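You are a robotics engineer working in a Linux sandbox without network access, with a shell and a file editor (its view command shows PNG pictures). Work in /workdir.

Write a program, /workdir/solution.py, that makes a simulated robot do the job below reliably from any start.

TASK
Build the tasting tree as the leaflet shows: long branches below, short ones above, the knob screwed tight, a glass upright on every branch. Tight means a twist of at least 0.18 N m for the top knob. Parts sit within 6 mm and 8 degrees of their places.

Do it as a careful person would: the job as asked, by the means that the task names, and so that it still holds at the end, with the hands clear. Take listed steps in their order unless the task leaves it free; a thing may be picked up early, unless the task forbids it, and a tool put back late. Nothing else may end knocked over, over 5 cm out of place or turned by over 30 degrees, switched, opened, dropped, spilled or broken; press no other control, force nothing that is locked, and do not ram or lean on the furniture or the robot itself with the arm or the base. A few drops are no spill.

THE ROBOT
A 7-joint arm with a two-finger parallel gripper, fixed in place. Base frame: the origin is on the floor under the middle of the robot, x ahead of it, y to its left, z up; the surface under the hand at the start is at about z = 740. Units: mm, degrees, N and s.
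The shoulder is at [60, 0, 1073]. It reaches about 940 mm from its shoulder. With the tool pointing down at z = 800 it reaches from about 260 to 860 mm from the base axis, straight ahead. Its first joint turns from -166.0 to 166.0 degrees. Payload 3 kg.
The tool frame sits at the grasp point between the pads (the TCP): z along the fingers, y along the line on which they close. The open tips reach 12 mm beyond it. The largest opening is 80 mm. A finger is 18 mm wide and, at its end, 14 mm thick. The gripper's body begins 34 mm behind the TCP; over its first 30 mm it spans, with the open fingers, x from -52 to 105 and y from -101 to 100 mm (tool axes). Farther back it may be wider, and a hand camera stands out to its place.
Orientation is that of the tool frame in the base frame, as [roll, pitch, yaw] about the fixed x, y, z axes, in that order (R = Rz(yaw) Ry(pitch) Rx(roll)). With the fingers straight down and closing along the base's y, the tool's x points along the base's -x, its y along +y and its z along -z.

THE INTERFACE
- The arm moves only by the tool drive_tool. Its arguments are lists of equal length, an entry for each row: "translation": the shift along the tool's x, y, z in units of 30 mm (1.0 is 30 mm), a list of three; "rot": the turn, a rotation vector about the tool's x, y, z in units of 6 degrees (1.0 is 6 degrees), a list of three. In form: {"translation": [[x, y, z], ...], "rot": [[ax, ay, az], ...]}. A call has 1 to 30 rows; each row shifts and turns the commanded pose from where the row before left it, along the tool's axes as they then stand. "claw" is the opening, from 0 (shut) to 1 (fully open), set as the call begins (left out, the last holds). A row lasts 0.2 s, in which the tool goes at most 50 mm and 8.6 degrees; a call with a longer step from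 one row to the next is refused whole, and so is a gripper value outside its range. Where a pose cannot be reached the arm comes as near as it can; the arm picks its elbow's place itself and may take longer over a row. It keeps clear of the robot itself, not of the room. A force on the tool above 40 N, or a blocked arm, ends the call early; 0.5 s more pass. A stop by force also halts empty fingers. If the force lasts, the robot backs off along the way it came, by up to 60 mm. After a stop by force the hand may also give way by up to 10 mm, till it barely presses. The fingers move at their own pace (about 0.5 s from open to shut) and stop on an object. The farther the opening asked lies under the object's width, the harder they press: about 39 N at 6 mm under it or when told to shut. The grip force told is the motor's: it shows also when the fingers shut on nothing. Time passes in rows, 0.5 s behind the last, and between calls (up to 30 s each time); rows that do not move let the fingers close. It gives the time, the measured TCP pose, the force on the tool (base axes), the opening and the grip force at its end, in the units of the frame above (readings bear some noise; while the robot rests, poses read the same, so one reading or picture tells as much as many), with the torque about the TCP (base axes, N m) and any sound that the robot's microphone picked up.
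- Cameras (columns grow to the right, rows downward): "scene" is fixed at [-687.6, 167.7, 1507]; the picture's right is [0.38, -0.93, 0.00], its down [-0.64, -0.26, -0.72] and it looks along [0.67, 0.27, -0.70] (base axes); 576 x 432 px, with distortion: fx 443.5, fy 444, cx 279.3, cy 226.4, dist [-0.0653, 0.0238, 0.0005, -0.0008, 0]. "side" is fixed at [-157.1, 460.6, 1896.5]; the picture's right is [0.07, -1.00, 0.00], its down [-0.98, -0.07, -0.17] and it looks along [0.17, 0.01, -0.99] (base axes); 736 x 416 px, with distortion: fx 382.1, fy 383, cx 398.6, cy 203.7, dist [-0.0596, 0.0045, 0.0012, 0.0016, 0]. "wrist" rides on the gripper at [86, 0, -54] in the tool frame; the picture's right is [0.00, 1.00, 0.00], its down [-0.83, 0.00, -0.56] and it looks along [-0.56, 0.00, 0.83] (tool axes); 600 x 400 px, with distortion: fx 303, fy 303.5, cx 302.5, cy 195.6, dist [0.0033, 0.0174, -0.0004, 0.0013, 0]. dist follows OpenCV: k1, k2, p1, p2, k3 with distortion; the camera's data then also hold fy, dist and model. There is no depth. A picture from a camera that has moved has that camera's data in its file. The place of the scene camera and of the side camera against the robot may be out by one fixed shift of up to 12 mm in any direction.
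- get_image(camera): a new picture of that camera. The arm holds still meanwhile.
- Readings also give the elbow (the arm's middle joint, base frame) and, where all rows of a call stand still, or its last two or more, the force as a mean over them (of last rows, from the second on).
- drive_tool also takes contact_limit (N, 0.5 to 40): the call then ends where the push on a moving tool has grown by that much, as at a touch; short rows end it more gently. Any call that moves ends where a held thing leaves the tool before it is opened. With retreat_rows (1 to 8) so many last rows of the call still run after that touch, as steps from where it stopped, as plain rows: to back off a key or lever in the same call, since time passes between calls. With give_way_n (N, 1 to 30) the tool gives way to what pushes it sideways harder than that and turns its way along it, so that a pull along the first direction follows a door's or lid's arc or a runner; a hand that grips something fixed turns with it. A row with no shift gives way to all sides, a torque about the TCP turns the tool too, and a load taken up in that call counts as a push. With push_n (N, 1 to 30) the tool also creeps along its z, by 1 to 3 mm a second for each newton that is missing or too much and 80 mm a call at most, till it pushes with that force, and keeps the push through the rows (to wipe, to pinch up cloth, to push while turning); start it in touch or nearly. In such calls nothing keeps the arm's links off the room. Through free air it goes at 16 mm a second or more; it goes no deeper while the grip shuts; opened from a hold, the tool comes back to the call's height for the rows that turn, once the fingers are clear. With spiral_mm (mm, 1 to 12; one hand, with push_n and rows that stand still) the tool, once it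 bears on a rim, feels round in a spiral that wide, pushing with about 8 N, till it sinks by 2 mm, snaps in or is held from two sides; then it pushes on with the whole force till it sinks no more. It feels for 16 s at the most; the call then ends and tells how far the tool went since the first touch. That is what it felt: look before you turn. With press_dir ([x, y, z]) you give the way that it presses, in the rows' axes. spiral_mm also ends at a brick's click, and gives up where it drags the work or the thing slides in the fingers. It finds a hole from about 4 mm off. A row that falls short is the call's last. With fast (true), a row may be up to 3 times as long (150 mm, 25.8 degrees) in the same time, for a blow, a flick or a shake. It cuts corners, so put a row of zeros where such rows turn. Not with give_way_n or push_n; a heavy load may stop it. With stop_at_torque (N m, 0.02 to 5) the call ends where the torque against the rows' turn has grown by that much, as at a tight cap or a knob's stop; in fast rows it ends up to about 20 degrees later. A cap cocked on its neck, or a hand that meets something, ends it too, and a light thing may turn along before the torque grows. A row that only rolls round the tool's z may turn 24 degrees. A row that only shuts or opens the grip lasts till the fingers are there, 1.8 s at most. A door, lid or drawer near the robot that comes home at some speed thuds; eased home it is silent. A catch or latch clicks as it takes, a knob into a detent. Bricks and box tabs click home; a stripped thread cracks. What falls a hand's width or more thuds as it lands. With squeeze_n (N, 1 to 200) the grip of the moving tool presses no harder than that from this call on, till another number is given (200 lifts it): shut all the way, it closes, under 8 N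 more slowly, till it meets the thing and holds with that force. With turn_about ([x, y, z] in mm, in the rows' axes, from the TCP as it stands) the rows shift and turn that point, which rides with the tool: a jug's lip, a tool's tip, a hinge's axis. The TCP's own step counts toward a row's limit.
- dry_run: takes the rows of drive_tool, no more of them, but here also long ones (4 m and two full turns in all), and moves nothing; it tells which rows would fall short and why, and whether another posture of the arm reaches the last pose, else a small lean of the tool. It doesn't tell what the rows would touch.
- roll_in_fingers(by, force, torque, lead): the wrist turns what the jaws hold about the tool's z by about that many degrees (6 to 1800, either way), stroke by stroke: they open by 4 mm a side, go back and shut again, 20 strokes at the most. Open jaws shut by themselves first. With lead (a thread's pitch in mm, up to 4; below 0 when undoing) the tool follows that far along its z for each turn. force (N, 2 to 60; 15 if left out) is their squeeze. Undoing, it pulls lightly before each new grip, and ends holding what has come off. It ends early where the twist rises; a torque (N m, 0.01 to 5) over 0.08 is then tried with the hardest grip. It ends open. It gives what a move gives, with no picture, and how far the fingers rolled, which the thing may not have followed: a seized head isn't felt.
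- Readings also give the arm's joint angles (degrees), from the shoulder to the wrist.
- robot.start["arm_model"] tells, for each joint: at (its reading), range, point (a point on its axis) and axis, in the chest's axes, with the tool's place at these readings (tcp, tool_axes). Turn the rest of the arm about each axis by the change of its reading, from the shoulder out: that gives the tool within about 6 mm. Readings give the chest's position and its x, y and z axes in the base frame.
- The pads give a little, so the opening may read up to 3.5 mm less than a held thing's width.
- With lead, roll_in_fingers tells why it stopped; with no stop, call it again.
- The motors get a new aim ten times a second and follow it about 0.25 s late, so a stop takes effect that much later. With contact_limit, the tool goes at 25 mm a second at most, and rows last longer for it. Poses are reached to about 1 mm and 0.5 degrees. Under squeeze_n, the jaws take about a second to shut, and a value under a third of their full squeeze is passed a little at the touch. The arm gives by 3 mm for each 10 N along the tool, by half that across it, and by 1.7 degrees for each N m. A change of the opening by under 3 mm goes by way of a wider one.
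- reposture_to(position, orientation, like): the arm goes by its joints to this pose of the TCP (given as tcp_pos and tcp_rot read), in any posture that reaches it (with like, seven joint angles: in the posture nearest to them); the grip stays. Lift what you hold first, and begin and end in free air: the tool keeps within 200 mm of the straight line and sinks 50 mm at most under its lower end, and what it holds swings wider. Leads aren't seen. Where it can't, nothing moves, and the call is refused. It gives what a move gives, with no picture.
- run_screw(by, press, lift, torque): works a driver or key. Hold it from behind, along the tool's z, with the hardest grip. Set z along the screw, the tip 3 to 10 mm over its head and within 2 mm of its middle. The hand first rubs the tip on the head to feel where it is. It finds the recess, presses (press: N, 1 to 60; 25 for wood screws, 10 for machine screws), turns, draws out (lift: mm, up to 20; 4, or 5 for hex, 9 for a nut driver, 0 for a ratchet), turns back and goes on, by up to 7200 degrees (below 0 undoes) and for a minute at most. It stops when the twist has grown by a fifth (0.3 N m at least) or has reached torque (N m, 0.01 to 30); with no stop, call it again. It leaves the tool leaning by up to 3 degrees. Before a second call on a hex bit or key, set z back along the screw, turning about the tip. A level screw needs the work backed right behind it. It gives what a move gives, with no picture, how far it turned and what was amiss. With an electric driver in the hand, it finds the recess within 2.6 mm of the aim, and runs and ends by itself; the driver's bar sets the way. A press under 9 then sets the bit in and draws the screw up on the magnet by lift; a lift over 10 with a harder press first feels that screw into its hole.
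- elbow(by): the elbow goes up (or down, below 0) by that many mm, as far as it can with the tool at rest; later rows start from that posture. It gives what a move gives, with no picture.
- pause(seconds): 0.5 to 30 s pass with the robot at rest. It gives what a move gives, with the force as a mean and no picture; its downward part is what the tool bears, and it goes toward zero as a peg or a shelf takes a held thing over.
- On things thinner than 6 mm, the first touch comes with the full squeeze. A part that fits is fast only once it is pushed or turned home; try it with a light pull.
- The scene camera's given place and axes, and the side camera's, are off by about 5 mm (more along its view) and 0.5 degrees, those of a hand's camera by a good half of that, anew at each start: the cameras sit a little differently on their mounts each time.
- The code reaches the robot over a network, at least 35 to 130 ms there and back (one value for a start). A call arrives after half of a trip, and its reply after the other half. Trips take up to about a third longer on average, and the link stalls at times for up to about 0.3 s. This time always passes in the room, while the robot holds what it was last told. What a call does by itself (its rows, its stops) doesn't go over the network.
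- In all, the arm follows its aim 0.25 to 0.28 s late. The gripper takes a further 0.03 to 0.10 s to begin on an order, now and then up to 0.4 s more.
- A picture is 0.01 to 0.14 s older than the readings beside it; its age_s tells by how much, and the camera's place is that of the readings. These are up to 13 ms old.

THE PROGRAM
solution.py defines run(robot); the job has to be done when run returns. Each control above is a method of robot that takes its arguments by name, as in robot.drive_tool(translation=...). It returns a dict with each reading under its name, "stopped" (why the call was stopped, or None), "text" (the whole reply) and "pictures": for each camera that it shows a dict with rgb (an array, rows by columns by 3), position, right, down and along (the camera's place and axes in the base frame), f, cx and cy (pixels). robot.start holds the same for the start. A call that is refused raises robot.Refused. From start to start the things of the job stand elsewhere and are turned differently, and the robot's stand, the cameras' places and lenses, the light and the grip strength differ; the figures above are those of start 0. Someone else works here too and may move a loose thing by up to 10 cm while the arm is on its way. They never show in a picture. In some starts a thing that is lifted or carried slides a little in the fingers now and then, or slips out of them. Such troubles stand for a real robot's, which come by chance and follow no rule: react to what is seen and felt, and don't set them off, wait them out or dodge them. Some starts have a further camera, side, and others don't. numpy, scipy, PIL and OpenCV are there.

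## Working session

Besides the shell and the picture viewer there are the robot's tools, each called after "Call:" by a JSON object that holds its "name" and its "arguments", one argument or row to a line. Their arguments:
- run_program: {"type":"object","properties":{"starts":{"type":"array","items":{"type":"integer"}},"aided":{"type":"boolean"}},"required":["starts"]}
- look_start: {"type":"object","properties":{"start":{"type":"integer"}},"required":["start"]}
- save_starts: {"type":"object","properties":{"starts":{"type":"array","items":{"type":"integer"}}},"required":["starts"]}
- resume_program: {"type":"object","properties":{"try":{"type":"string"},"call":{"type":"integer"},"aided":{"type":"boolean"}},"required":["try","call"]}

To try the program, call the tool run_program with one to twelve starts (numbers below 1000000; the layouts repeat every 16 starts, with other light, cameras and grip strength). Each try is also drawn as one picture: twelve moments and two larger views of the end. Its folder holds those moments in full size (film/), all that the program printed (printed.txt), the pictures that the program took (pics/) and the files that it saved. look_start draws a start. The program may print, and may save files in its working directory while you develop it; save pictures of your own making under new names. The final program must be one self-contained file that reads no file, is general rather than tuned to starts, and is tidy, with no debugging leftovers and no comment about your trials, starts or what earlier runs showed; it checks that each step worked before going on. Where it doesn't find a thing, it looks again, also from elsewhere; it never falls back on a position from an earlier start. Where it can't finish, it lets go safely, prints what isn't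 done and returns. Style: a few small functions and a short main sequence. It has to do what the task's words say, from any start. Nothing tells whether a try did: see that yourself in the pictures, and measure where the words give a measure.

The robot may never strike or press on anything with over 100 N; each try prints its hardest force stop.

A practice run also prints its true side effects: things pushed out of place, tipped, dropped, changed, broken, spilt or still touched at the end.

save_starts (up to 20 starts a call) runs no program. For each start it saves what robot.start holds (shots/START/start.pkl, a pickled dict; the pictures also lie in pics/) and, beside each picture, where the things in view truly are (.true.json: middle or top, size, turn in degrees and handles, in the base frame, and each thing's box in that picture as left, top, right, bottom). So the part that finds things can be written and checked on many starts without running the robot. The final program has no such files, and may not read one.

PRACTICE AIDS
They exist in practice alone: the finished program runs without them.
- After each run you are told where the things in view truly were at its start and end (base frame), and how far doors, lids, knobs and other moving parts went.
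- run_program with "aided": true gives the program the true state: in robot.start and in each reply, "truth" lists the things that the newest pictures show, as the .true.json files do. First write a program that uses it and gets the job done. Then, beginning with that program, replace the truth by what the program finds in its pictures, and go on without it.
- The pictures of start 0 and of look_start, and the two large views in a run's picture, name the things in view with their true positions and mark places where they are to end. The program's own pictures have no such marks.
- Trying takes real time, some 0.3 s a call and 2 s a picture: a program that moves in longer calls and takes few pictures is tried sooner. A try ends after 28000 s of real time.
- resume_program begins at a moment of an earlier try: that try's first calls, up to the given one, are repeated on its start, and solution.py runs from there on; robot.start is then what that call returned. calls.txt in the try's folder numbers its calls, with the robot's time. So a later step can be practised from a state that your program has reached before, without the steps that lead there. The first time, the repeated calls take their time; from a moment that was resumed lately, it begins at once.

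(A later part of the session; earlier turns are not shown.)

Call:
{"name": "run_program", "arguments": {
  "starts": [41,24,28,22]
}}

```text
start 41: the program crashed; ended at 339 s after 123 calls; force stops 0; side effects: tr long on the floor; tr short on the floor; tr glass short broken; picture: runs/038_start41/film.png
truly, at the start (base frame, mm): tree foot middle [241.0, 567.0, 827.0], turned 72.0 degrees; trunk sleeve middle [83.0, 346.0, 775.0], turned -79.0 degrees; upper hub middle [62.0, 615.0, 752.0], turned 78.0 degrees; long branch middle [-230.0, 314.0, 755.0], turned 26.0 degrees; tasting glass middle [442.0, 371.0, 774.0], turned 0.0 degrees; long branch middle [-118.0, 401.0, 755.0], turned 84.0 degrees; tasting glass middle [376.0, 290.0, 774.0], turned 138.0 degrees; long branch middle [-247.0, 471.0, 755.0], turned 29.0 degrees; tasting glass middle [518.0, 379.0, 774.0], turned -10.0 degrees; long branch middle [-199.0, 594.0, 755.0], turned -82.0 degrees; tasting glass middle [615.0, 589.0, 774.0], turned 105.0 degrees; short branch middle [238.0, 360.0, 755.0], turned -49.0 degrees; tasting glass middle [484.0, 632.0, 774.0], turned -8.0 degrees; short branch middle [-15.0, 332.0, 755.0], turned 115.0 degrees; tasting glass middle [421.0, 489.0, 774.0], turned -66.0 degrees; short branch middle [-71.0, 712.0, 755.0], turned 8.0 degrees
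truly, at the end (base frame, mm): tree foot middle [241.0, 567.0, 827.0], turned 72.0 degrees; trunk sleeve middle [83.0, 346.0, 775.0], turned -79.0 degrees; upper hub middle [62.0, 615.0, 752.0], turned 78.0 degrees; long branch middle [-230.0, 314.0, 755.0], turned 26.0 degrees; tasting glass middle [442.0, 371.0, 774.0], turned 0.0 degrees; long branch middle [-118.0, 401.0, 755.0], turned 84.0 degrees; tasting glass middle [376.0, 290.0, 774.0], turned 138.0 degrees; long branch middle [-247.0, 471.0, 755.0], turned 29.0 degrees; tasting glass middle [518.0, 379.0, 774.0], turned -10.0 degrees; long branch middle [-1535.0, 707.0, 15.0], turned 1.0 degrees; tasting glass middle [615.0, 589.0, 774.0], turned 105.0 degrees; short branch middle [1375.0, 633.0, 15.0], turned 157.0 degrees; tasting glass middle [484.0, 632.0, 774.0], turned -8.0 degrees; short branch middle [-15.0, 332.0, 755.0], turned 115.0 degrees; tasting glass middle [421.0, 489.0, 774.0], turned -66.0 degrees; short branch middle [-71.0, 712.0, 755.0], turned 8.0 degrees
ut t 278.0 F [0.02 0.25 0.15] w 7.4 g 31.7 [-1.05 -0.32  1.64 -0.1  -0.    0.24]  
  fell short 0 0 [108.7, 73.5, 19.8, 32.4, -8.8, 160.3, 10.4]
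solution.py:160: RuntimeWarning: invalid value encountered in arccos
  spread = np.degrees(np.arccos(radius / np.linalg.norm(to_eye)))
Traceback (most recent call last):
  File "solution.py", line 1921, in run
    drop(cell,kind,mode);state(cell);save(cell);stand_all_up(cell);state(cell)
    ~~~~^^^^^^^^^^^^^^^^
  File "solution.py", line 1911, in drop
    if cell.missing(): cell.search_fallen(views)
                       ~~~~~~~~~~~~~~~~~~^^^^^^^
  File "solution.py", line 1248, in search_fallen
    self.examine(spot)
    ~~~~~~~~~~~~^^^^^^
  File "solution.py", line 1235, in examine
    part = find_fallen(sorted(kinds), spot, self.tree.at[2], views, others)
  File "solution.py", line 714, in find_fallen
    guesses += [guess for kind in kinds for guess in fallen_guesses(kind, *trials(kind, place), views, others)]
                                                     ~~~~~~~~~~~~~~^^^^^^^^^^^^^^^^^^^^^^^^^^^^^^^^^^^^^^^^^^^
  File "solution.py", line 703, in fallen_guesses
    fit(guess, views, others, (10,) * 6, reaches=(10, 8, 6, 4, 3))
    ~~~^^^^^^^^^^^^^^^^^^^^^^^^^^^^^^^^^^^^^^^^^^^^^^^^^^^^^^^^^^^
  File "solution.py", line 425, in fit
    matches = [view.match(part, reach, others) for view in views]
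               ~~~~~~~~~~^^^^^^^^^^^^^^^^^^^^^
  File "solution.py", line 377, in match
    points, pixels, normals = self.outline(part, others)
                              ~~~~~~~~~~~~^^^^^^^^^^^^^^
  File "solution.py", line 367, in outline
    edges = part.shape.outline(apply(inverse(part.pose), self.camera[:3, 3]))
  File "solution.py", line 207, in outline
    edges = np.vstack([self.edges] + [solid.contour(eye) for solid in self.solids])
                                      ~~~~~~~~~~~~~^^^^^
  File "solution.py", line 162, in contour
    return np.vstack([line(*apply(side, [[self.r0, 0, self.z0], [self.r1, 0, self.z1]]), 3.0)
                      ~~~~^^^^^^^^^^^^^^^^^^^^^^^^^^^^^^^^^^^^^^^^^^^^^^^^^^^^^^^^^^^^^^^^^^^
  File "solution.py", line 95, in line
    count = max(least, int(length / step))
                       ~~~^^^^^^^^^^^^^^^
ValueError: cannot convert float NaN to integer

start 24: the program ran to its end; ended at 1339 s after 483 calls; force stops 0; side effects: tr short on the floor; tr glass long broken; picture: runs/038_start24/film.png
truly, at the start (base frame, mm): tree foot middle [150.0, 553.0, 827.0], turned 0.0 degrees; trunk sleeve middle [309.0, 364.0, 775.0], turned 170.0 degrees; upper hub middle [151.0, 707.0, 752.0], turned -63.0 degrees; long branch middle [-128.0, 362.0, 755.0], turned 19.0 degrees; tasting glass middle [162.0, 425.0, 774.0], turned 154.0 degrees; long branch middle [-256.0, 493.0, 755.0], turned -160.0 degrees; tasting glass middle [293.0, 602.0, 774.0], turned 143.0 degrees; long branch middle [-215.0, 741.0, 755.0], turned -173.0 degrees; tasting glass middle [397.0, 716.0, 774.0], turned -68.0 degrees; long branch middle [-295.0, 630.0, 755.0], turned 75.0 degrees; tasting glass middle [314.0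, 450.0, 774.0], turned -114.0 degrees; short branch middle [66.0, 391.0, 755.0], turned 118.0 degrees; tasting glass middle [476.0, 370.0, 774.0], turned 100.0 degrees; short branch middle [57.0, 693.0, 755.0], turned -105.0 degrees; tasting glass middle [468.0, 508.0, 774.0], turned -45.0 degrees; short branch middle [-115.0, 497.0, 755.0], turned -70.0 degrees
truly, at the end (base frame, mm): tree foot middle [150.0, 553.0, 827.0], turned 0.0 degrees; trunk sleeve middle [421.0, 560.0, 751.0], turned 57.0 degrees; upper hub middle [151.0, 707.0, 752.0], turned -63.0 degrees; long branch middle [-128.0, 362.0, 755.0], turned 19.0 degrees; tasting glass middle [-9943.0, -7515.0, -60008.0], turned 33.0 degrees; long branch middle [-256.0, 493.0, 755.0], turned -160.0 degrees; tasting glass middle [-259.0, 621.0, 774.0], turned -175.0 degrees; long branch middle [500.0, 467.0, 754.0], turned 53.0 degrees; tasting glass middle [397.0, 716.0, 774.0], turned -68.0 degrees; long branch middle [-337.0, 806.0, 755.0], turned 5.0 degrees; tasting glass middle [317.0, 449.0, 774.0], turned -118.0 degrees; short branch middle [66.0, 391.0, 755.0], turned 118.0 degrees; tasting glass middle [-140.0, 640.0, 774.0], turned 162.0 degrees; short branch middle [271.0, 321.0, 11.0], turned 67.0 degrees; tasting glass middle [680.0, 380.0, 774.0], turned 95.0 degrees; short branch middle [-115.0, 497.0, 755.0], turned -70.0 degrees
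ct_values([np.float64(71.23330945280895), np.float64(94.1449752177944)])
shut t 746.5 F [-0.13 -0.05  0.09] w 7.5 g 35.5 [ 0.55  0.7   0.41  0.2   0.1  -0.23]  
  fell short 0 0 [50.7, 77.4, -27.0, 26.9, 13.5, 163.0, -13.1]
STATE [('sleeve', 90)] {'short branch': 1} real 1077
CK p0_319 call 319 t 783.3 real 1077
STATE [('sleeve', 90)] {'short branch': 1} real 1083
DROP long branch end
  refit long branch #40 [ 0.13  1.37  0.    0.    0.   -1.29] 0.78/247
  kinds long branch dict_values([np.float64(118.70043786544232), np.float64(101.0718678261085)])
shut t 803.5 F [-0.02 -0.15 -0.11] w 7.4 g 35.0 [-0.84  0.16 -0.59  0.    0.1  -0.06]  
  fell short 0 0 [45.5, 77.3, -10.7, 24.6, 5.2, 163.6, -5.4]
STATE [('sleeve', 90)] {'short branch': 1} real 1152
CK p0_345 call 345 t 838.7 real 1152
STATE [('sleeve', 90)] {'short branch': 1} real 1157
DROP glass end
  refit glass #41 [ 0.08 -0.93  0.    0.    0.    0.  ] 0.78/129
shut t 860.5 F [-0.04  0.03 -0.06] w 49.3 g 17.4 [-0.35  0.7   0.51  0.2  -0.1   0.  ]  
  fell short 0 0 [46.2, 73.2, -3.7, 26.6, 1.4, 165.4, -2.0]
  fallen glass #42 [  7.86   3.31   0.42  20.23  30.13 -65.64] 0.15/516
  fallen long branch #43 [  1.13  25.94  10.52 -73.04 133.46 -49.51] 0.64/811
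  fallen short branch #44 [  59.48   37.47  -13.63    1.85  -22.83 -131.93] 0.40/365
STATE [('sleeve', 90), ('long branch', 139)] {'short branch': 1, 'glass': 1} real 1718
CK p0_398 call 398 t 1045.4 real 1718
Tipping a long branch onto its base.
tipped t 1098.5 F [-0.3  0.4  0.5] w 0.1 g 0.2 [-0.05  0.38 -0.79 -0.    0.2   0.07]  
  fallen long branch #45 [  45.84   29.27   -2.39   -3.43 -168.73   61.95] 0.66/821
Tipping a long branch onto its base.
tipped t 1173.6 F [0.4 0.1 0. ] w 0.1 g 27.4 [ 0.06 -0.99 -0.49  0.06  0.1   0.1 ]  
  fallen long branch #46 [  52.85  -26.8    -2.21  -71.51 -135.14   50.72] 0.61/766
Moving a glass to a free spot.
  refit glass #47 [-0.06 -0.28  0.    0.    0.   -0.  ] 0.79/128
shut t 1245.0 F [-0.14  0.04  0.08] w 51.5 g 17.8 [-0.06 -0.28 -0.29  0.1  -0.1   0.1 ]  
set down t 1256.5 F [ 0.   0.8 -0.2] w 51.4 g 17.6 [ 0.67 -0.02 -0.1   0.    0.    0.  ] row 9: the force on the tool changed by 
  refit glass #48 [-0.16 -0.44  0.    0.    0.   -0.  ] 0.79/128
Tipping a long branch onto its base.
tipped t 1281.8 F [-0.3  1.   0.4] w 0.1 g 4.0 [ 0.1  -1.61 -1.09  0.2   0.1   0.14]  
  fallen long branch #49 [-15.26 -21.43 -21.63  20.69   4.37  37.45] 0.40/1031
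STATE [('sleeve', 90)] {'short branch': 1, 'glass': 1} real 2194

start 28: the program crashed; ended at 31 s after 16 calls; force stops 0; side effects: none; picture: runs/038_start28/film.png
truly, at the start (base frame, mm): tree foot middle [50.0, 553.0, 827.0], turned 0.0 degrees; trunk sleeve middle [-164.0, 316.0, 775.0], turned -145.0 degrees; upper hub middle [93.0, 684.0, 752.0], turned 73.0 degrees; long branch middle [-341.0, 413.0, 755.0], turned -82.0 degrees; tasting glass middle [46.0, 350.0, 774.0], turned -38.0 degrees; long branch middle [-333.0, 687.0, 755.0], turned -175.0 degrees; tasting glass middle [500.0, 446.0, 774.0], turned 172.0 degrees; long branch middle [-30.0, 434.0, 755.0], turned 179.0 degrees; tasting glass middle [285.0, 370.0, 774.0], turned -163.0 degrees; long branch middle [-317.0, 568.0, 755.0], turned -166.0 degrees; tasting glass middle [487.0, 355.0, 774.0], turned 136.0 degrees; short branch middle [-89.0, 653.0, 755.0], turned -81.0 degrees; tasting glass middle [362.0, 618.0, 774.0], turned 118.0 degrees; short branch middle [-244.0, 472.0, 755.0], turned -171.0 degrees; tasting glass middle [347.0, 531.0, 774.0], turned -137.0 degrees; short branch middle [-112.0, 543.0, 755.0], turned -171.0 degrees
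truly, at the end (base frame, mm): tree foot middle [50.0, 553.0, 827.0], turned 0.0 degrees; trunk sleeve middle [-164.0, 316.0, 775.0], turned -145.0 degrees; upper hub middle [93.0, 684.0, 752.0], turned 73.0 degrees; long branch middle [-341.0, 413.0, 755.0], turned -82.0 degrees; tasting glass middle [46.0, 350.0, 774.0], turned -38.0 degrees; long branch middle [-333.0, 687.0, 755.0], turned -175.0 degrees; tasting glass middle [500.0, 446.0, 774.0], turned 172.0 degrees; long branch middle [-30.0, 434.0, 755.0], turned 179.0 degrees; tasting glass middle [285.0, 370.0, 774.0], turned -163.0 degrees; long branch middle [-317.0, 568.0, 755.0], turned -166.0 degrees; tasting glass middle [487.0, 355.0, 774.0], turned 136.0 degrees; short branch middle [-89.0, 653.0, 755.0], turned -81.0 degrees; tasting glass middle [362.0, 618.0, 774.0], turned 118.0 degrees; short branch middle [-244.0, 472.0, 755.0], turned -171.0 degrees; tasting glass middle [347.0, 531.0, 774.0], turned -137.0 degrees; short branch middle [-112.0, 543.0, 755.0], turned -171.0 degrees
  calibrate foot #0 [ 0.18  4.88 -7.87  0.    0.   -2.82] 0.44/1554
Traceback (most recent call last):
  File "solution.py", line 1916, in run
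    cell.survey()
    ~~~~~~~~~~~^^
  File "solution.py", line 1258, in survey
    close = self.inspect()
  File "solution.py", line 1212, in inspect
    self.calibrate(views)
    ~~~~~~~~~~~~~~^^^^^^^
  File "solution.py", line 1204, in calibrate
    raise Trouble("the foot did not stay in its place")
<run_path>.Trouble: the foot did not stay in its place

start 22: the program ran to its end; ended at 1215 s after 447 calls; force stops 0; side effects: tr long was dropped, not set down; tr glass long was dropped, not set down; tr long was dropped, not set down; tr glass short was dropped, not set down; picture: runs/038_start22/film.png
truly, at the start (base frame, mm): tree foot middle [100.0, 503.0, 827.0], turned 0.0 degrees; trunk sleeve middle [112.0, 363.0, 775.0], turned -108.0 degrees; upper hub middle [362.0, 301.0, 752.0], turned -134.0 degrees; long branch middle [-239.0, 340.0, 755.0], turned -163.0 degrees; tasting glass middle [443.0, 667.0, 774.0], turned -119.0 degrees; long branch middle [-196.0, 429.0, 755.0], turned 172.0 degrees; tasting glass middle [194.0, 639.0, 774.0], turned -18.0 degrees; long branch middle [-277.0, 512.0, 755.0], turned -174.0 degrees; tasting glass middle [247.0, 490.0, 774.0], turned -146.0 degrees; long branch middle [-248.0, 602.0, 755.0], turned -180.0 degrees; tasting glass middle [499.0, 506.0, 774.0], turned -50.0 degrees; short branch middle [-41.0, 335.0, 755.0], turned -103.0 degrees; tasting glass middle [578.0, 354.0, 774.0], turned 17.0 degrees; short branch middle [-140.0, 536.0, 755.0], turned 77.0 degrees; tasting glass middle [376.0, 522.0, 774.0], turned 1.0 degrees; short branch middle [-228.0, 717.0, 755.0], turned -176.0 degrees
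truly, at the end (base frame, mm): tree foot middle [100.0, 503.0, 827.0], turned 0.0 degrees; trunk sleeve middle [112.0, 363.0, 775.0], turned -108.0 degrees; upper hub middle [362.0, 301.0, 752.0], turned -134.0 degrees; long branch middle [-239.0, 340.0, 755.0], turned -163.0 degrees; tasting glass middle [-160.0, 680.0, 774.0], turned -71.0 degrees; long branch middle [385.0, 499.0, 756.0], turned -132.0 degrees; tasting glass middle [640.0, 439.0, 774.0], turned -70.0 degrees; long branch middle [-285.0, 572.0, 755.0], turned -169.0 degrees; tasting glass middle [247.0, 490.0, 774.0], turned -146.0 degrees; long branch middle [-173.0, 803.0, 756.0], turned 179.0 degrees; tasting glass middle [561.0, 540.0, 774.0], turned 71.0 degrees; short branch middle [656.0, 361.0, 755.0], turned 151.0 degrees; tasting glass middle [341.0, 603.0, 774.0], turned 71.0 degrees; short branch middle [-140.0, 536.0, 755.0], turned 77.0 degrees; tasting glass middle [581.0, 340.0, 774.0], turned -29.0 degrees; short branch middle [-220.0, 860.0, 751.0], turned 20.0 degrees
ged by 
  refit glass #37 [ 0.45 -0.58  0.    0.    0.    0.  ] 0.75/128
Moving a glass to a free spot.
  refit glass #38 [-0.04 -0.14  0.    0.    0.   -0.  ] 0.77/128
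shut t 959.0 F [-0.09  0.06 -0.12] w 51.0 g 17.5 [ 0.15 -0.57  0.05  0.1   0.4  -0.2 ]  
set down t 970.5 F [ 0.4 -0.7  0.1] w 51.0 g 16.9 [ 0.98 -0.23  0.    0.   -0.    0.  ] row 9: the force on the tool changed by 
  refit glass #39 [-0.35 -1.34  0.    0.    0.   -0.  ] 0.76/129
Moving a short branch to a free spot.
  refit short branch #40 [ 0.01  0.37  0.    0.    0.   -0.27] 0.62/207
  kinds short branch dict_values([np.float64(45.08784044745708), np.float64(67.2026246196581)])
shut t 989.8 F [ 0.17 -0.1   0.17] w 7.4 g 35.6 [-0.38  0.48 -0.15 -0.11 -0.1  -0.05]  
set down t 1004.9 F [ 0.2 -0.4  1.2] w 7.4 g 35.1 [-0.24 -0.56 -0.2   0.   -0.    0.02] row 9: the force on the tool changed by 
  refit short branch #41 [-0.19  0.24  0.    0.    0.   -0.26] 0.66/226
Moving a glass to a free spot.
  refit glass #42 [-0.  0.  0. -0.  0. -0.] 0.46/78
Setback the hand met something on its way to the glass
  refit foot #43 [ 0.87 -0.02  0.    0.    0.    0.26] 0.66/1550
  refit long branch #44 [-0.99  0.58  0.14  0.03 -0.65  0.2 ] -0.01/865
  refit long branch #45 [ 3.91 -1.83  0.65  0.01 -0.54 -0.24] -0.00/787
  refit long branch #46 [-0.62  0.82 -0.13 -0.    0.34  4.06] -0.02/862
  refit long branch #47 [ 2.17 -2.01  0.28 -0.01 -0.17  3.38] 0.01/848
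  fallen glass #48 [-35.99 -27.37   4.07 -25.48  81.59  28.1 ] 0.70/468
STATE [('glass', 84)] {} real 1596
Moving a glass to a free spot.
  refit glass #49 [-0.  0.  0. -0. -0. -0.] 0.73/95
shut t 1149.0 F [0.17 0.17 0.17] w 48.8 g 20.5 [-0.81  0.6   0.62  0.21 -0.08 -0.02]  
   hyp 0 0.54 3.4
   hyp 1 0.54 3.2
   hyp 25 0.38 10.2
  inhand glass #50 [ 0.59  1.3  -0.95  0.29  1.08 -0.71] 0.54/83
set down t 1169.0 F [0.3 0.7 0.8] w 48.8 g 20.9 [ 0.27  0.51  2.31 -0.11  0.01 -0.11] row 7: the force on the tool changed by 
  refit glass #51 [-0.02 -7.21  0.16 -0.   -0.   -0.  ] 0.55/96
Moving a glass to a free spot.
  refit glass #52 [-0.06 -0.82  0.57 -0.   -0.   -0.  ] 0.57/127
shut t 1191.0 F [-0.05  0.08 -0.05] w 48.8 g 20.2 [-0.13 -0.42 -1.09 -0.17 -0.2   0.08]  
   hyp 0 0.67 1.2
  inhand glass #53 [-1.07 -0.07  0.17  0.04  0.47 -0.09] 0.67/49
set down t 1210.1 F [-0.5  0.5  0.2] w 48.3 g 20.3 [-0.2   0.07  0.58 -0.01  0.17 -0.09] row 7: the force on the tool changed by 
  refit glass #54 [0.3 2.4 0.  0.  0.  0. ] 0.56/128
STATE [] {} real 1700
```

```bash
cd /workdir; for s in 41 24 22; do echo "== $s"; grep -v "^  refit\|^  inhand\|^shut\|^  kinds\|hyp\|^CK\|unwind" runs/038_start$s/printed.txt | cut -c1-140 | head -70; done
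```

```text
== 41
  calibrate foot #0 [-4.41 -1.19  0.36  0.    0.   -0.91] 0.70/1567
DROP short branch side
  fell short 90 90 [-39.0, 67.1, 75.3, 117.6, -163.5, 40.5, 14.3]
STATE [] {'short branch': 1} real 171
STATE [] {'short branch': 1} real 171
DROP long branch side
  fell short 90 90 [91.8, 30.5, 26.0, 108.0, -163.9, 33.0, 65.5]
  fallen short branch #7 [ 19.02 -10.44 -13.69 -84.34 -74.41  85.48] 0.31/601
STATE [] {'long branch': 1, 'short branch': 1} real 412
STATE [] {'long branch': 1, 'short branch': 1} real 412
DROP glass end
  fell short 0 0 [36.9, 74.5, -27.8, 27.7, 11.9, 165.3, -15.2]
STATE [] {'long branch': 1, 'short branch': 1, 'glass': 1} real 496
STATE [] {'long branch': 1, 'short branch': 1, 'glass': 1} real 496
DROP short branch end
  fell short 0 0 [108.7, 73.5, 19.8, 32.4, -8.8, 160.3, 10.4]
solution.py:160: RuntimeWarning: invalid value encountered in arccos
  spread = np.degrees(np.arccos(radius / np.linalg.norm(to_eye)))
Traceback (most recent call last):
  File "solution.py", line 1921, in run
    drop(cell,kind,mode);state(cell);save(cell);stand_all_up(cell);state(cell)
    ~~~~^^^^^^^^^^^^^^^^
  File "solution.py", line 1911, in drop
    if cell.missing(): cell.search_fallen(views)
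                       ~~~~~~~~~~~~~~~~~~^^^^^^^
  File "solution.py", line 1248, in search_fallen
    self.examine(spot)
    ~~~~~~~~~~~~^^^^^^
  File "solution.py", line 1235, in examine
    part = find_fallen(sorted(kinds), spot, self.tree.at[2], views, others)
  File "solution.py", line 714, in find_fallen
    guesses += [guess for kind in kinds for guess in fallen_guesses(kind, *trials(kind, place), views, others)]
                                                     ~~~~~~~~~~~~~~^^^^^^^^^^^^^^^^^^^^^^^^^^^^^^^^^^^^^^^^^^^
  File "solution.py", line 703, in fallen_guesses
    fit(guess, views, others, (10,) * 6, reaches=(10, 8, 6, 4, 3))
    ~~~^^^^^^^^^^^^^^^^^^^^^^^^^^^^^^^^^^^^^^^^^^^^^^^^^^^^^^^^^^^
  File "solution.py", line 425, in fit
    matches = [view.match(part, reach, others) for view in views]
               ~~~~~~~~~~^^^^^^^^^^^^^^^^^^^^^
  File "solution.py", line 377, in match
    points, pixels, normals = self.outline(part, others)
                              ~~~~~~~~~~~~^^^^^^^^^^^^^^
  File "solution.py", line 367, in outline
    edges = part.shape.outline(apply(inverse(part.pose), self.camera[:3, 3]))
  File "solution.py", line 207, in outline
    edges = np.vstack([self.edges] + [solid.contour(eye) for solid in self.solids])
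                                      ~~~~~~~~~~~~~^^^^^
  File "solution.py", line 162, in contour
    return np.vstack([line(*apply(side, [[self.r0, 0, self.z0], [self.r1, 0, self.z1]]), 3.0)
                      ~~~~^^^^^^^^^^^^^^^^^^^^^^^^^^^^^^^^^^^^^^^^^^^^^^^^^^^^^^^^^^^^^^^^^^^
  File "solution.py", line 95, in line
    count = max(least, int(length / step))
                       ~~~^^^^^^^^^^^^^^^
ValueError: cannot convert float NaN to integer
== 24
  calibrate foot #0 [-0.89 -0.96  0.49  0.    0.   -0.15] 0.70/1581
DROP short branch side
  fell short 90 90 [59.4, 28.8, 48.7, 121.4, -163.4, 39.9, 57.8]
STATE [] {} real 150
STATE [] {} real 150
DROP long branch side
  fell short 90 90 [30.5, 98.8, 84.1, 120.4, -164.0, 40.4, -20.4]
The arm keeps its posture: it found no way there; nothing moved.
STATE [] {} real 240
STATE [] {} real 240
DROP glass end
  fell short 0 0 [54.8, 72.8, -5.8, 28.1, 1.9, 164.3, -3.6]
  fallen glass #8 [-16.47  25.97   3.21  39.28  77.51 -43.44] 0.72/385
STATE [('glass', 84)] {} real 361
Moving a sleeve to a free spot.
Setback the sleeve is not where it was
  fallen glass #15 [-19.92  28.02   3.19  39.38  77.41 -43.6 ] 0.70/405
  fallen sleeve #16 [ 28.9   37.69  -3.75  95.88  47.   -96.14] 0.70/340
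STATE [('glass', 84), ('sleeve', 90)] {} real 562
Moving a glass to a free spot.
set down t 431.0 F [-0.2  0.   0.9] w 50.7 g 17.5 [-0.33 -0.04  0.1   0.   -0.   -0.05] row 7: the force on the tool changed by 
Moving a glass to a free spot.
set down t 475.1 F [ 0.1 -0.4 -0.3] w 47.4 g 20.2 [ 0.14  0.85 -0.32  0.    0.09  0.33] row 8: the force on the tool changed by 
Moving a sleeve to a free spot.
set down t 516.8 F [-0.1 -0.4 -0.2] w 21.7 g 34.0 [ 0.02  0.49 -0.84 -0.06 -0.15  0.04] row 9: the force on the tool changed by 
Moving a sleeve to a free spot.
set down t 555.2 F [-0.9  0.2  0.7] w 21.4 g 33.8 [-0.7   0.12 -0.4   0.02  0.1   0.  ] row 9: the force on the tool changed by 
Moving a sleeve to a free spot.
set down t 587.9 F [ 1.2 -0.2  0.6] w 21.7 g 34.6 [ 0.8   0.37 -0.5   0.02 -0.03  0.  ] row 8: the force on the tool changed by 
Moving a glass to a free spot.
set down t 621.5 F [-0.2  0.   0.7] w 51.0 g 17.5 [ 0.55  0.02 -0.1   0.1   0.2  -0.  ] row 7: the force on the tool changed by 
Moving a glass to a free spot.
set down t 658.1 F [ 0.5 -0.1  0.4] w 50.6 g 17.2 [-0.71  0.71  0.    0.1   0.1   0.03] row 9: the force on the tool changed by 
Moving a glass to a free spot.
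set down t 691.4 F [ 0.7 -0.2  0.7] w 51.7 g 17.4 [-0.7   0.03  0.2   0.1   0.1   0.  ] row 9: the force on the tool changed by 
Moving a glass to a free spot.
set down t 725.7 F [ 0.   0.3 -0.6] w 50.9 g 17.5 [ 0.8  -0.09  0.1   0.1   0.    0.1 ] row 8: the force on the tool changed by 
STATE [('sleeve', 90)] {} real 1010
DROP short branch end
  fell short 0 0 [50.7, 77.4, -27.0, 26.9, 13.5, 163.0, -13.1]
STATE [('sleeve', 90)] {'short branch': 1} real 1077
STATE [('sleeve', 90)] {'short branch': 1} real 1083
DROP long branch end
  fell short 0 0 [45.5, 77.3, -10.7, 24.6, 5.2, 163.6, -5.4]
STATE [('sleeve', 90)] {'short branch': 1} real 1152
STATE [('sleeve', 90)] {'short branch': 1} real 1157
DROP glass end
  fell short 0 0 [46.2, 73.2, -3.7, 26.6, 1.4, 165.4, -2.0]
  fallen glass #42 [  7.86   3.31   0.42  20.23  30.13 -65.64] 0.15/516
  fallen long branch #43 [  1.13  25.94  10.52 -73.04 133.46 -49.51] 0.64/811
  fallen short branch #44 [  59.48   37.47  -13.63    1.85  -22.83 -131.93] 0.40/365
STATE [('sleeve', 90), ('long branch', 139)] {'short branch': 1, 'glass': 1} real 1718
Tipping a long branch onto its base.
tipped t 1098.5 F [-0.3  0.4  0.5] w 0.1 g 0.2 [-0.05  0.38 -0.79 -0.    0.2   0.07]  
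  fallen long branch #45 [  45.84   29.27   -2.39   -3.43 -168.73   61.95] 0.66/821
Tipping a long branch onto its base.
tipped t 1173.6 F [0.4 0.1 0. ] w 0.1 g 27.4 [ 0.06 -0.99 -0.49  0.06  0.1   0.1 ]  
  fallen long branch #46 [  52.85  -26.8    -2.21  -71.51 -135.14   50.72] 0.61/766
Moving a glass to a free spot.
set down t 1256.5 F [ 0.   0.8 -0.2] w 51.4 g 17.6 [ 0.67 -0.02 -0.1   0.    0.    0.  ] row 9: the force on the tool changed by 
Tipping a long branch onto its base.
tipped t 1281.8 F [-0.3  1.   0.4] w 0.1 g 4.0 [ 0.1  -1.61 -1.09  0.2   0.1   0.14]  
  fallen long branch #49 [-15.26 -21.43 -21.63  20.69   4.37  37.45] 0.40/1031
STATE [('sleeve', 90)] {'short branch': 1, 'glass': 1} real 2194
== 22
  calibrate foot #0 [0.08 3.28 0.35 0.   0.   0.  ] 0.66/1558
DROP short branch side
  fell short 90 90 [49.9, 55.2, 64.4, 106.3, -163.7, 32.8, 28.7]
The arm keeps its posture: it found no way there; nothing moved.
STATE [] {} real 148
STATE [] {} real 148
DROP long branch side
  fell short 90 90 [51.1, 67.0, 72.8, 109.8, -163.4, 38.1, 15.1]
  fallen long branch #7 [ 75.41  -3.24  33.32   0.9  160.97   2.65] 0.66/922
STATE [('long branch', 161)] {} real 329
Moving a short branch to a free spot.
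set down t 266.4 F [-0.5  0.6 -0.3] w 7.7 g 34.9 [-1.13  0.2   0.1  -0.08  0.1   0.14] row 7: the force on the tool changed by 
Moving a long branch to a free spot.
Setback the long branch is not where it was
STATE [] {} real 510
STATE [] {} real 510
DROP glass end
  fell short 0 0 [49.3, 72.4, -6.4, 28.1, 2.1, 164.6, -4.0]
  fallen glass #17 [-11.15  -7.78   4.71 -33.3   79.54  36.76] 0.71/378
STATE [('glass', 84)] {} real 612
Moving a glass to a free spot.
set down t 466.9 F [ 0.7 -0.2  1.4] w 50.2 g 20.8 [-0.29 -0.11  0.1   0.2   0.1   0.13] row 10: the force on the tool changed b 
Moving a glass to a free spot.
set down t 506.3 F [-0.2 -0.2  0.9] w 49.8 g 21.0 [-0.22  0.44 -0.1   0.    0.   -0.33] row 9: the force on the tool changed by 
Moving a glass to a free spot.
set down t 548.6 F [-0.4 -0.2 -0.6] w 48.7 g 20.3 [-0.24  1.19  0.44  0.04 -0.04  0.18] row 8: the force on the tool changed by 
STATE [] {} real 767
DROP short branch end
  fell short 0 0 [54.9, 74.9, 7.0, 28.3, -3.9, 161.9, 3.0]
STATE [] {} real 837
STATE [] {} real 837
DROP long branch end
  fell short 0 0 [59.9, 74.9, -7.9, 28.8, 3.5, 161.5, -4.3]
  fallen long branch #27 [ 18.61  33.56 -57.25  36.4  -81.09 -42.19] 0.53/354
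STATE [('long branch', 86)] {} real 1064
Moving a glass to a free spot.
set down t 749.4 F [-0.8 -0.6  0.3] w 50.4 g 17.6 [ 0.52 -0.24  0.01  0.1   0.1   0.08] row 8: the force on the tool changed by 
Moving a glass to a free spot.
set down t 780.2 F [ 0.2 -0.1 -0.3] w 48.8 g 17.3 [ 0.24 -0.06  0.2  -0.    0.1  -0.05] row 9: the force on the tool changed by 
Moving a glass to a free spot.
set down t 809.9 F [-0.6 -0.9  1.1] w 51.2 g 17.5 [-0.55 -0.16  0.   -0.    0.   -0.1 ] row 9: the force on the tool changed by 
STATE [('long branch', 86)] {} real 1202
DROP glass end
  fell short 0 0 [35.2, 70.8, -5.3, 31.5, 1.8, 162.7, -3.2]
  fallen glass #35 [   9.59    9.41  -58.91   25.24   10.59 -132.54] 0.55/463
STATE [('long branch', 86), ('glass', 22)] {} real 1303
Moving a glass to a free spot.
set down t 941.0 F [-0.4 -0.7  0.6] w 48.8 g 16.5 [ 0.67 -0.19  0.   -0.1  -0.2  -0.07] row 9: the force on the tool changed by 
Moving a glass to a free spot.
set down t 970.5 F [ 0.4 -0.7  0.1] w 51.0 g 16.9 [ 0.98 -0.23  0.    0.   -0.    0.  ] row 9: the force on the tool changed by 
Moving a short branch to a free spot.
set down t 1004.9 F [ 0.2 -0.4  1.2] w 7.4 g 35.1 [-0.24 -0.56 -0.2   0.   -0.    0.02] row 9: the force on the tool changed by 
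Moving a glass to a free spot.
Setback the hand met something on its way to the glass
  fallen glass #48 [-35.99 -27.37   4.07 -25.48  81.59  28.1 ] 0.70/468
STATE [('glass', 84)] {} real 1596
Moving a glass to a free spot.
set down t 1169.0 F [0.3 0.7 0.8] w 48.8 g 20.9 [ 0.27  0.51  2.31 -0.11  0.01 -0.11] row 7: the force on the tool changed by 
Moving a glass to a free spot.
set down t 1210.1 F [-0.5  0.5  0.2] w 48.3 g 20.3 [-0.2   0.07  0.58 -0.01  0.17 -0.09] row 7: the force on the tool changed by 
STATE [] {} real 1700
```

```bash
cd /workdir; ls; wc -l src/*.py; cat mk.sh
```

```text
__pycache__
d1.py
d2.py
d3.py
dev.py
dev2.py
devlog.py
devtail.py
e1.py
e2.py
e3.py
e4.py
ed.py
flt.sh
freeze.sh
geo.py
h1.py
ik.py
jl.py
k1.py
k2.py
k3.py
k4.py
last.sh
lib.py
m1.py
m2.py
m3.py
meas.py
mk.sh
mont.py
par1.pkl
par2.pkl
pics
reach.py
rp.py
runs
s1.py
s2.py
s3.py
shots
shots.sh
showlog.py
sim.py
simlib.py
simrun.py
simsrc
slip.py
solution.py
src
src_old1
src_old2
src_old3
src_old4
src_old5
src_old6
st1.py
start0
t.py
t1.py
t10.py
t11.py
t12.py
t13.py
t2.py
t3.py
t4.py
t7.py
t8.py
t9.py
times.py
top.py
v
x.py
x_drop.py
x_map.py
x_scen.py
x_sq.py
x_sw.py
  291 src/a_geometry.py
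  173 src/b_vision.py
  257 src/b_vision2.py
  132 src/c_arm.py
  151 src/d_plan.py
  258 src/e_cell.py
  152 src/f_choose.py
  310 src/g_steps.py
  125 src/h_main.py
 1849 total
#!/bin/bash
# builds solution.py from the sources: "final" strips the development lines; otherwise the dev tail and experiment files are added
cd /workdir; python - "$@" <<'P'
import glob,sys
parts=[open(f).read().rstrip('\n') for f in sorted(glob.glob('src/[a-y]_*.py'))]
if sys.argv[1:]==['final']: parts=['\n'.join(l for l in p.split('\n') if not l.endswith('#dev')) for p in parts]
else: parts+=[open(f).read() for f in ['devtail.py']+sys.argv[1:]]
open('solution.py','w').write('\n\n\n'.join(parts)+'\n')
P
python -m py_compile solution.py
```

```bash
cd /workdir; cat src/a_geometry.py
```

```text
"""Builds the tasting tree in the leaflet's order, guided by the wrist camera.

Lengths are in mm, angles in degrees, and poses are 4 x 4 matrices in the base frame.
"""
import collections
import functools
import itertools
from typing import NamedTuple

import cv2
import numpy as np
from scipy.spatial import ConvexHull, Delaunay, KDTree
from scipy.spatial.transform import Rotation

TABLE_Z = 740.0
SHOULDER = np.array([60.0, 0.0])
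SHOULDER_Z = 1073.0
CAMERA_AT = np.array([86.0, 0.0, -54.0])
CAMERA_LOOKS = np.array([-0.56, 0.0, 0.83])


class Trouble(Exception):
    """A step did not work out."""


class Impasse(Trouble):
    """No way was found to do a step."""


# ---------------------------------------------------------------- poses

def shift(x=0.0, y=0.0, z=0.0, rx=0.0, ry=0.0, rz=0.0):
    """The pose of a shift and a rotation vector."""
    pose = np.eye(4)
    pose[:3, :3] = cv2.Rodrigues(np.radians([float(rx), ry, rz]))[0]
    pose[:3, 3] = x, y, z
    return pose


def inverse(pose):
    return np.linalg.inv(pose)


def apply(pose, points):
    return np.asarray(points, float) @ pose[:3, :3].T + pose[:3, 3]


def turn_of(pose):
    return Rotation.from_matrix(pose[:3, :3]).as_rotvec(degrees=True)


def bearing(vector):
    return np.degrees(np.arctan2(vector[1], vector[0]))


def wrap(angle, low=-180.0, period=360.0):
    return (angle - low) % period + low


def tilt_of(pose):
    return np.degrees(np.arccos(np.clip(pose[2, 2], -1, 1)))


def distance(a, b):
    return np.linalg.norm(a[:3, 3] - b[:3, 3])


def raised(pose, by):
    return shift(z=by) @ pose


def at_height(pose, z):
    return raised(pose, z - pose[2, 3])


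def backed(hand, by):
    return hand @ shift(z=-by)


def hand_at(point, heading, lean=0.0):
    """Fingers down, the camera facing along `heading`; `lean` tips the hand to the camera's side."""
    return shift(*point, rz=heading) @ shift(ry=180.0 - lean)


def looking_at(point, heading, lean, away):
    """The hand's pose that puts a point in the middle of the wrist camera's picture."""
    return hand_at(point, heading, lean) @ shift(*-(CAMERA_AT + away * CAMERA_LOOKS))


# ---------------------------------------------------------------- shapes

def line(a, b, step, least=3):
    """Points between two ends, with their direction."""
    length = np.linalg.norm(b - a)
    count = max(least, int(length / step))
    along = (np.arange(count) + 0.7) / (count + 0.4)
    return np.hstack([a + np.outer(along, b - a), np.tile((b - a) / length, (count, 1))])


def circle(x, radius, z):
    """Points round a level circle, with their direction."""
    a = np.linspace(0, 2 * np.pi, int(np.clip(2.4 * radius, 16, 96)), endpoint=False)
    return np.c_[x + radius * np.cos(a), radius * np.sin(a), z + 0 * a, -np.sin(a), np.cos(a), 0 * a]


def square(half, frame):
    corners = apply(frame, [[half, half, 0], [-half, half, 0], [-half, -half, 0], [half, -half, 0]])
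    return np.vstack([line(corners[i - 1], corners[i], 2.0) for i in range(4)])


def crossed(enter, leave):
    """Whether rays that enter and leave a solid at these shares of their length pass through it."""
    return (leave > np.maximum(enter, 0) + 1e-6) & (enter < 1)


class Box:
    def __init__(self, xs, ys, zs, **turn):
        low, high = np.sort(np.array([xs, ys, zs], float), axis=1).T
        self.half = (high - low) / 2
        self.frame = shift(**turn) @ shift(*(high + low) / 2)
        self.into = inverse(self.frame)
        self.corners = apply(self.frame, np.array(list(itertools.product((-1, 1), repeat=3))) * self.half)

    def edges(self):
        return np.vstack([line(self.corners[i], self.corners[i | bit], 3.0)
                          for i in range(8) for bit in (1, 2, 4) if not i & bit])

    def contour(self, eye):
        return np.empty((0, 6))

    def cloud(self):
        ticks = [np.linspace(-half, half, int(half / 4.5) + 2) for half in self.half]
        return apply(self.frame, list(itertools.product(*ticks)))

    def hides(self, points, eye, slack):
        start = apply(self.into, points)
        ray = apply(self.into, eye) - start + 1e-9
        a, b = (-self.half - slack - start) / ray, (self.half + slack - start) / ray
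        return crossed(np.minimum(a, b).max(1), np.maximum(a, b).min(1))

    def gap(self, points):
        outside = np.abs(apply(self.into, points)) - self.half
        return np.linalg.norm(np.maximum(outside, 0), axis=1) + np.minimum(outside.max(1), 0)


class Round:
    """An upright cylinder or cone about a point of the x axis."""

    def __init__(self, radius, z0, z1, top=None, x=0.0):
        self.x, self.r0, self.r1, self.z0, self.z1 = x, radius, top or radius, z0, z1

    def edges(self):
        return np.vstack([circle(self.x, self.r0, self.z0), circle(self.x, self.r1, self.z1)])

    def contour(self, eye):
        to_eye = eye[:2] - [self.x, 0]
        radius = self.r0 + (self.r1 - self.r0) * (eye[2] - self.z0) / (self.z1 - self.z0)
        if radius >= np.linalg.norm(to_eye):
            return np.empty((0, 6))
        spread = np.degrees(np.arccos(radius / np.linalg.norm(to_eye)))
        sides = [shift(self.x, rz=bearing(to_eye) + side * spread) for side in (-1, 1)]
        return np.vstack([line(*apply(side, [[self.r0, 0, self.z0], [self.r1, 0, self.z1]]), 3.0)
                          for side in sides])

    def cloud(self):
        levels = np.linspace(0, 1, int((self.z1 - self.z0) / 12) + 2)
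        wall = [circle(self.x, self.r0 + t * (self.r1 - self.r0), self.z0 + t * (self.z1 - self.z0))
                for t in levels]
        lid = [circle(self.x, r, self.z1) for r in np.arange(self.r1 - 14, 0, -14)]
        return np.vstack(wall + lid)[::2, :3]

    def hides(self, points, eye, slack):
        start, ray = points - [self.x, 0, 0], eye - points + 1e-9
        radius = np.clip(self.r0 + (self.r1 - self.r0) * (points[:, 2] - self.z0) / (self.z1 - self.z0),
                         self.r0, self.r1) if slack < 0 else self.r1
        a, b = (ray[:, :2] ** 2).sum(1), (start[:, :2] * ray[:, :2]).sum(1)
        root = np.sqrt(np.maximum(b * b - a * ((start[:, :2] ** 2).sum(1) - (radius + slack) ** 2), 0))
        low, high = (self.z0 - slack - start[:, 2]) / ray[:, 2], (self.z1 + slack - start[:, 2]) / ray[:, 2]
        return crossed(np.maximum((-b - root) / a, np.minimum(low, high)),
                       np.minimum((root - b) / a, np.maximum(low, high)))

    def gap(self, points):
        radial = np.hypot(points[:, 0] - self.x, points[:, 1]) - self.r1
        axial = np.maximum(self.z0 - points[:, 2], points[:, 2] - self.z1)
        return np.hypot(np.maximum(radial, 0), np.maximum(axial, 0)) + np.minimum(np.maximum(radial, axial), 0)


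class Shape:
    """Solids, with marks (further edges that show on them) and bulk (further space to keep out of)."""

    def __init__(self, solids, marks=(), bulk=()):
        self.solids, self.marks, self.bulk = solids, list(marks), list(bulk)

    def edges(self):
        return np.vstack([solid.edges() for solid in self.solids] + self.marks)

    def cloud(self):
        return np.vstack([solid.cloud() for solid in self.solids + self.bulk])

    def hides(self, points, eye, slack):
        return np.any([solid.hides(points, eye, slack) for solid in self.solids], axis=0)

    def outline(self, eye):
        """The edges in sight from a point of the shape's own frame."""
        edges = np.vstack([self.edges] + [solid.contour(eye) for solid in self.solids])
        return edges[~self.hides(edges[:, :3], eye, -0.25)]

    def gap(self, points):
        return np.min([solid.gap(points) for solid in self.solids], axis=0)


class Placed:
    """A shape at a pose, as one solid of a larger shape."""

    def __init__(self, shape, pose):
        self.shape, self.pose, self.into = shape, pose, inverse(pose)

    def edges(self):
        return np.empty((0, 6))

    def contour(self, eye):
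        edges = self.shape.outline(apply(self.into, eye))
        return np.hstack([apply(self.pose, edges[:, :3]), edges[:, 3:] @ self.pose[:3, :3].T])

    def cloud(self):
        return apply(self.pose, self.shape.cloud)

    def hides(self, points, eye, slack):
        return self.shape.hides(apply(self.into, points), apply(self.into, eye), slack)

    def gap(self, points):
        return self.shape.gap(apply(self.into, points))


SOCKET_RADIUS = 21.0
LOWER_HUB_TOP, UPPER_HUB_TOP, STUD_TOP = 69.0, 163.0, 174.0
PEG, DISH_FLOOR = 19.0, 3.0
DISH_AT = {"long branch": 84.0, "short branch": 55.0}


def sockets(z):
    return [square(4.1, shift(rz=90 * k) @ shift(SOCKET_RADIUS, 0, z)) for k in range(4)]


def branch(dish):
    """The origin is under the peg, and x points to the dish."""
    end, wide = dish - 24.9, (-3.9, 3.9)
    return Shape([Round(24.7, 0, 12.3, x=dish), Box((-3.7, end), wide, (19, 30)),
                  Box(wide, wide, (0, 19)), Box((end - 7.6, end), wide, (0, 19))], [circle(dish, 22.2, 12.3)])


SHAPES = {
    "foot": Shape([Round(74.8, 0, 14.2), Round(29.6, 45, LOWER_HUB_TOP), Round(2.7, UPPER_HUB_TOP, STUD_TOP),
                   Box((-3.65, 3.65), (-3.65, 3.65), (LOWER_HUB_TOP, UPPER_HUB_TOP), rz=45)],
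                  sockets(LOWER_HUB_TOP)),
    "long branch": branch(DISH_AT["long branch"]),
    "short branch": branch(DISH_AT["short branch"]),
    "sleeve": Shape([Round(11.9, 0, 70)], [circle(0, 7.0, 70)]),
    "hub": Shape([Round(29.6, 0, 24)], sockets(24) + [square(4.1, shift(z=24))]),
    "knob": Shape([Round(10.4, 0, 16.3), Round(13.75, 16.3, 34.5)], bulk=[Round(4, 34.5, 40)]),
    "glass": Shape([Round(19.2, 0, 68.2, top=26.1)]),
    "leaflet": Shape([Box((0, 297), (-210, 210), (-1, 1), ry=-60)],
                     bulk=[Box((0, 302), (-215, 215), (-5, 5), ry=-60)]),
}


def fingers(opening, shut=80.0):
    """The fingers at an opening, or the space that they sweep from there till they are shut on something."""
    return [Box(xs, (side * (min(opening, shut) / 2 + inner), side * (opening / 2 + outer)), zs) for side in (-1, 1)
            for xs, inner, outer, zs in (((-9, 9), 0, 15, (-8, 12)), ((-10.5, 10.5), 3, 27, (-34, -8)))]


class Part:
    def __init__(self, kind, pose, shape=None):
        self.kind, self.pose, self.shape = kind, pose, shape or SHAPES[kind]
        self.score, self.parked, self.fallen = 0.0, 0, False

    def copy(self, change=np.eye(4)):
        return Part(self.kind, self.pose @ change, self.shape)

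    @property
    def at(self):
        return self.pose[:3, 3]

    @property
    def cloud(self):
        return apply(self.pose, self.shape.cloud)
```

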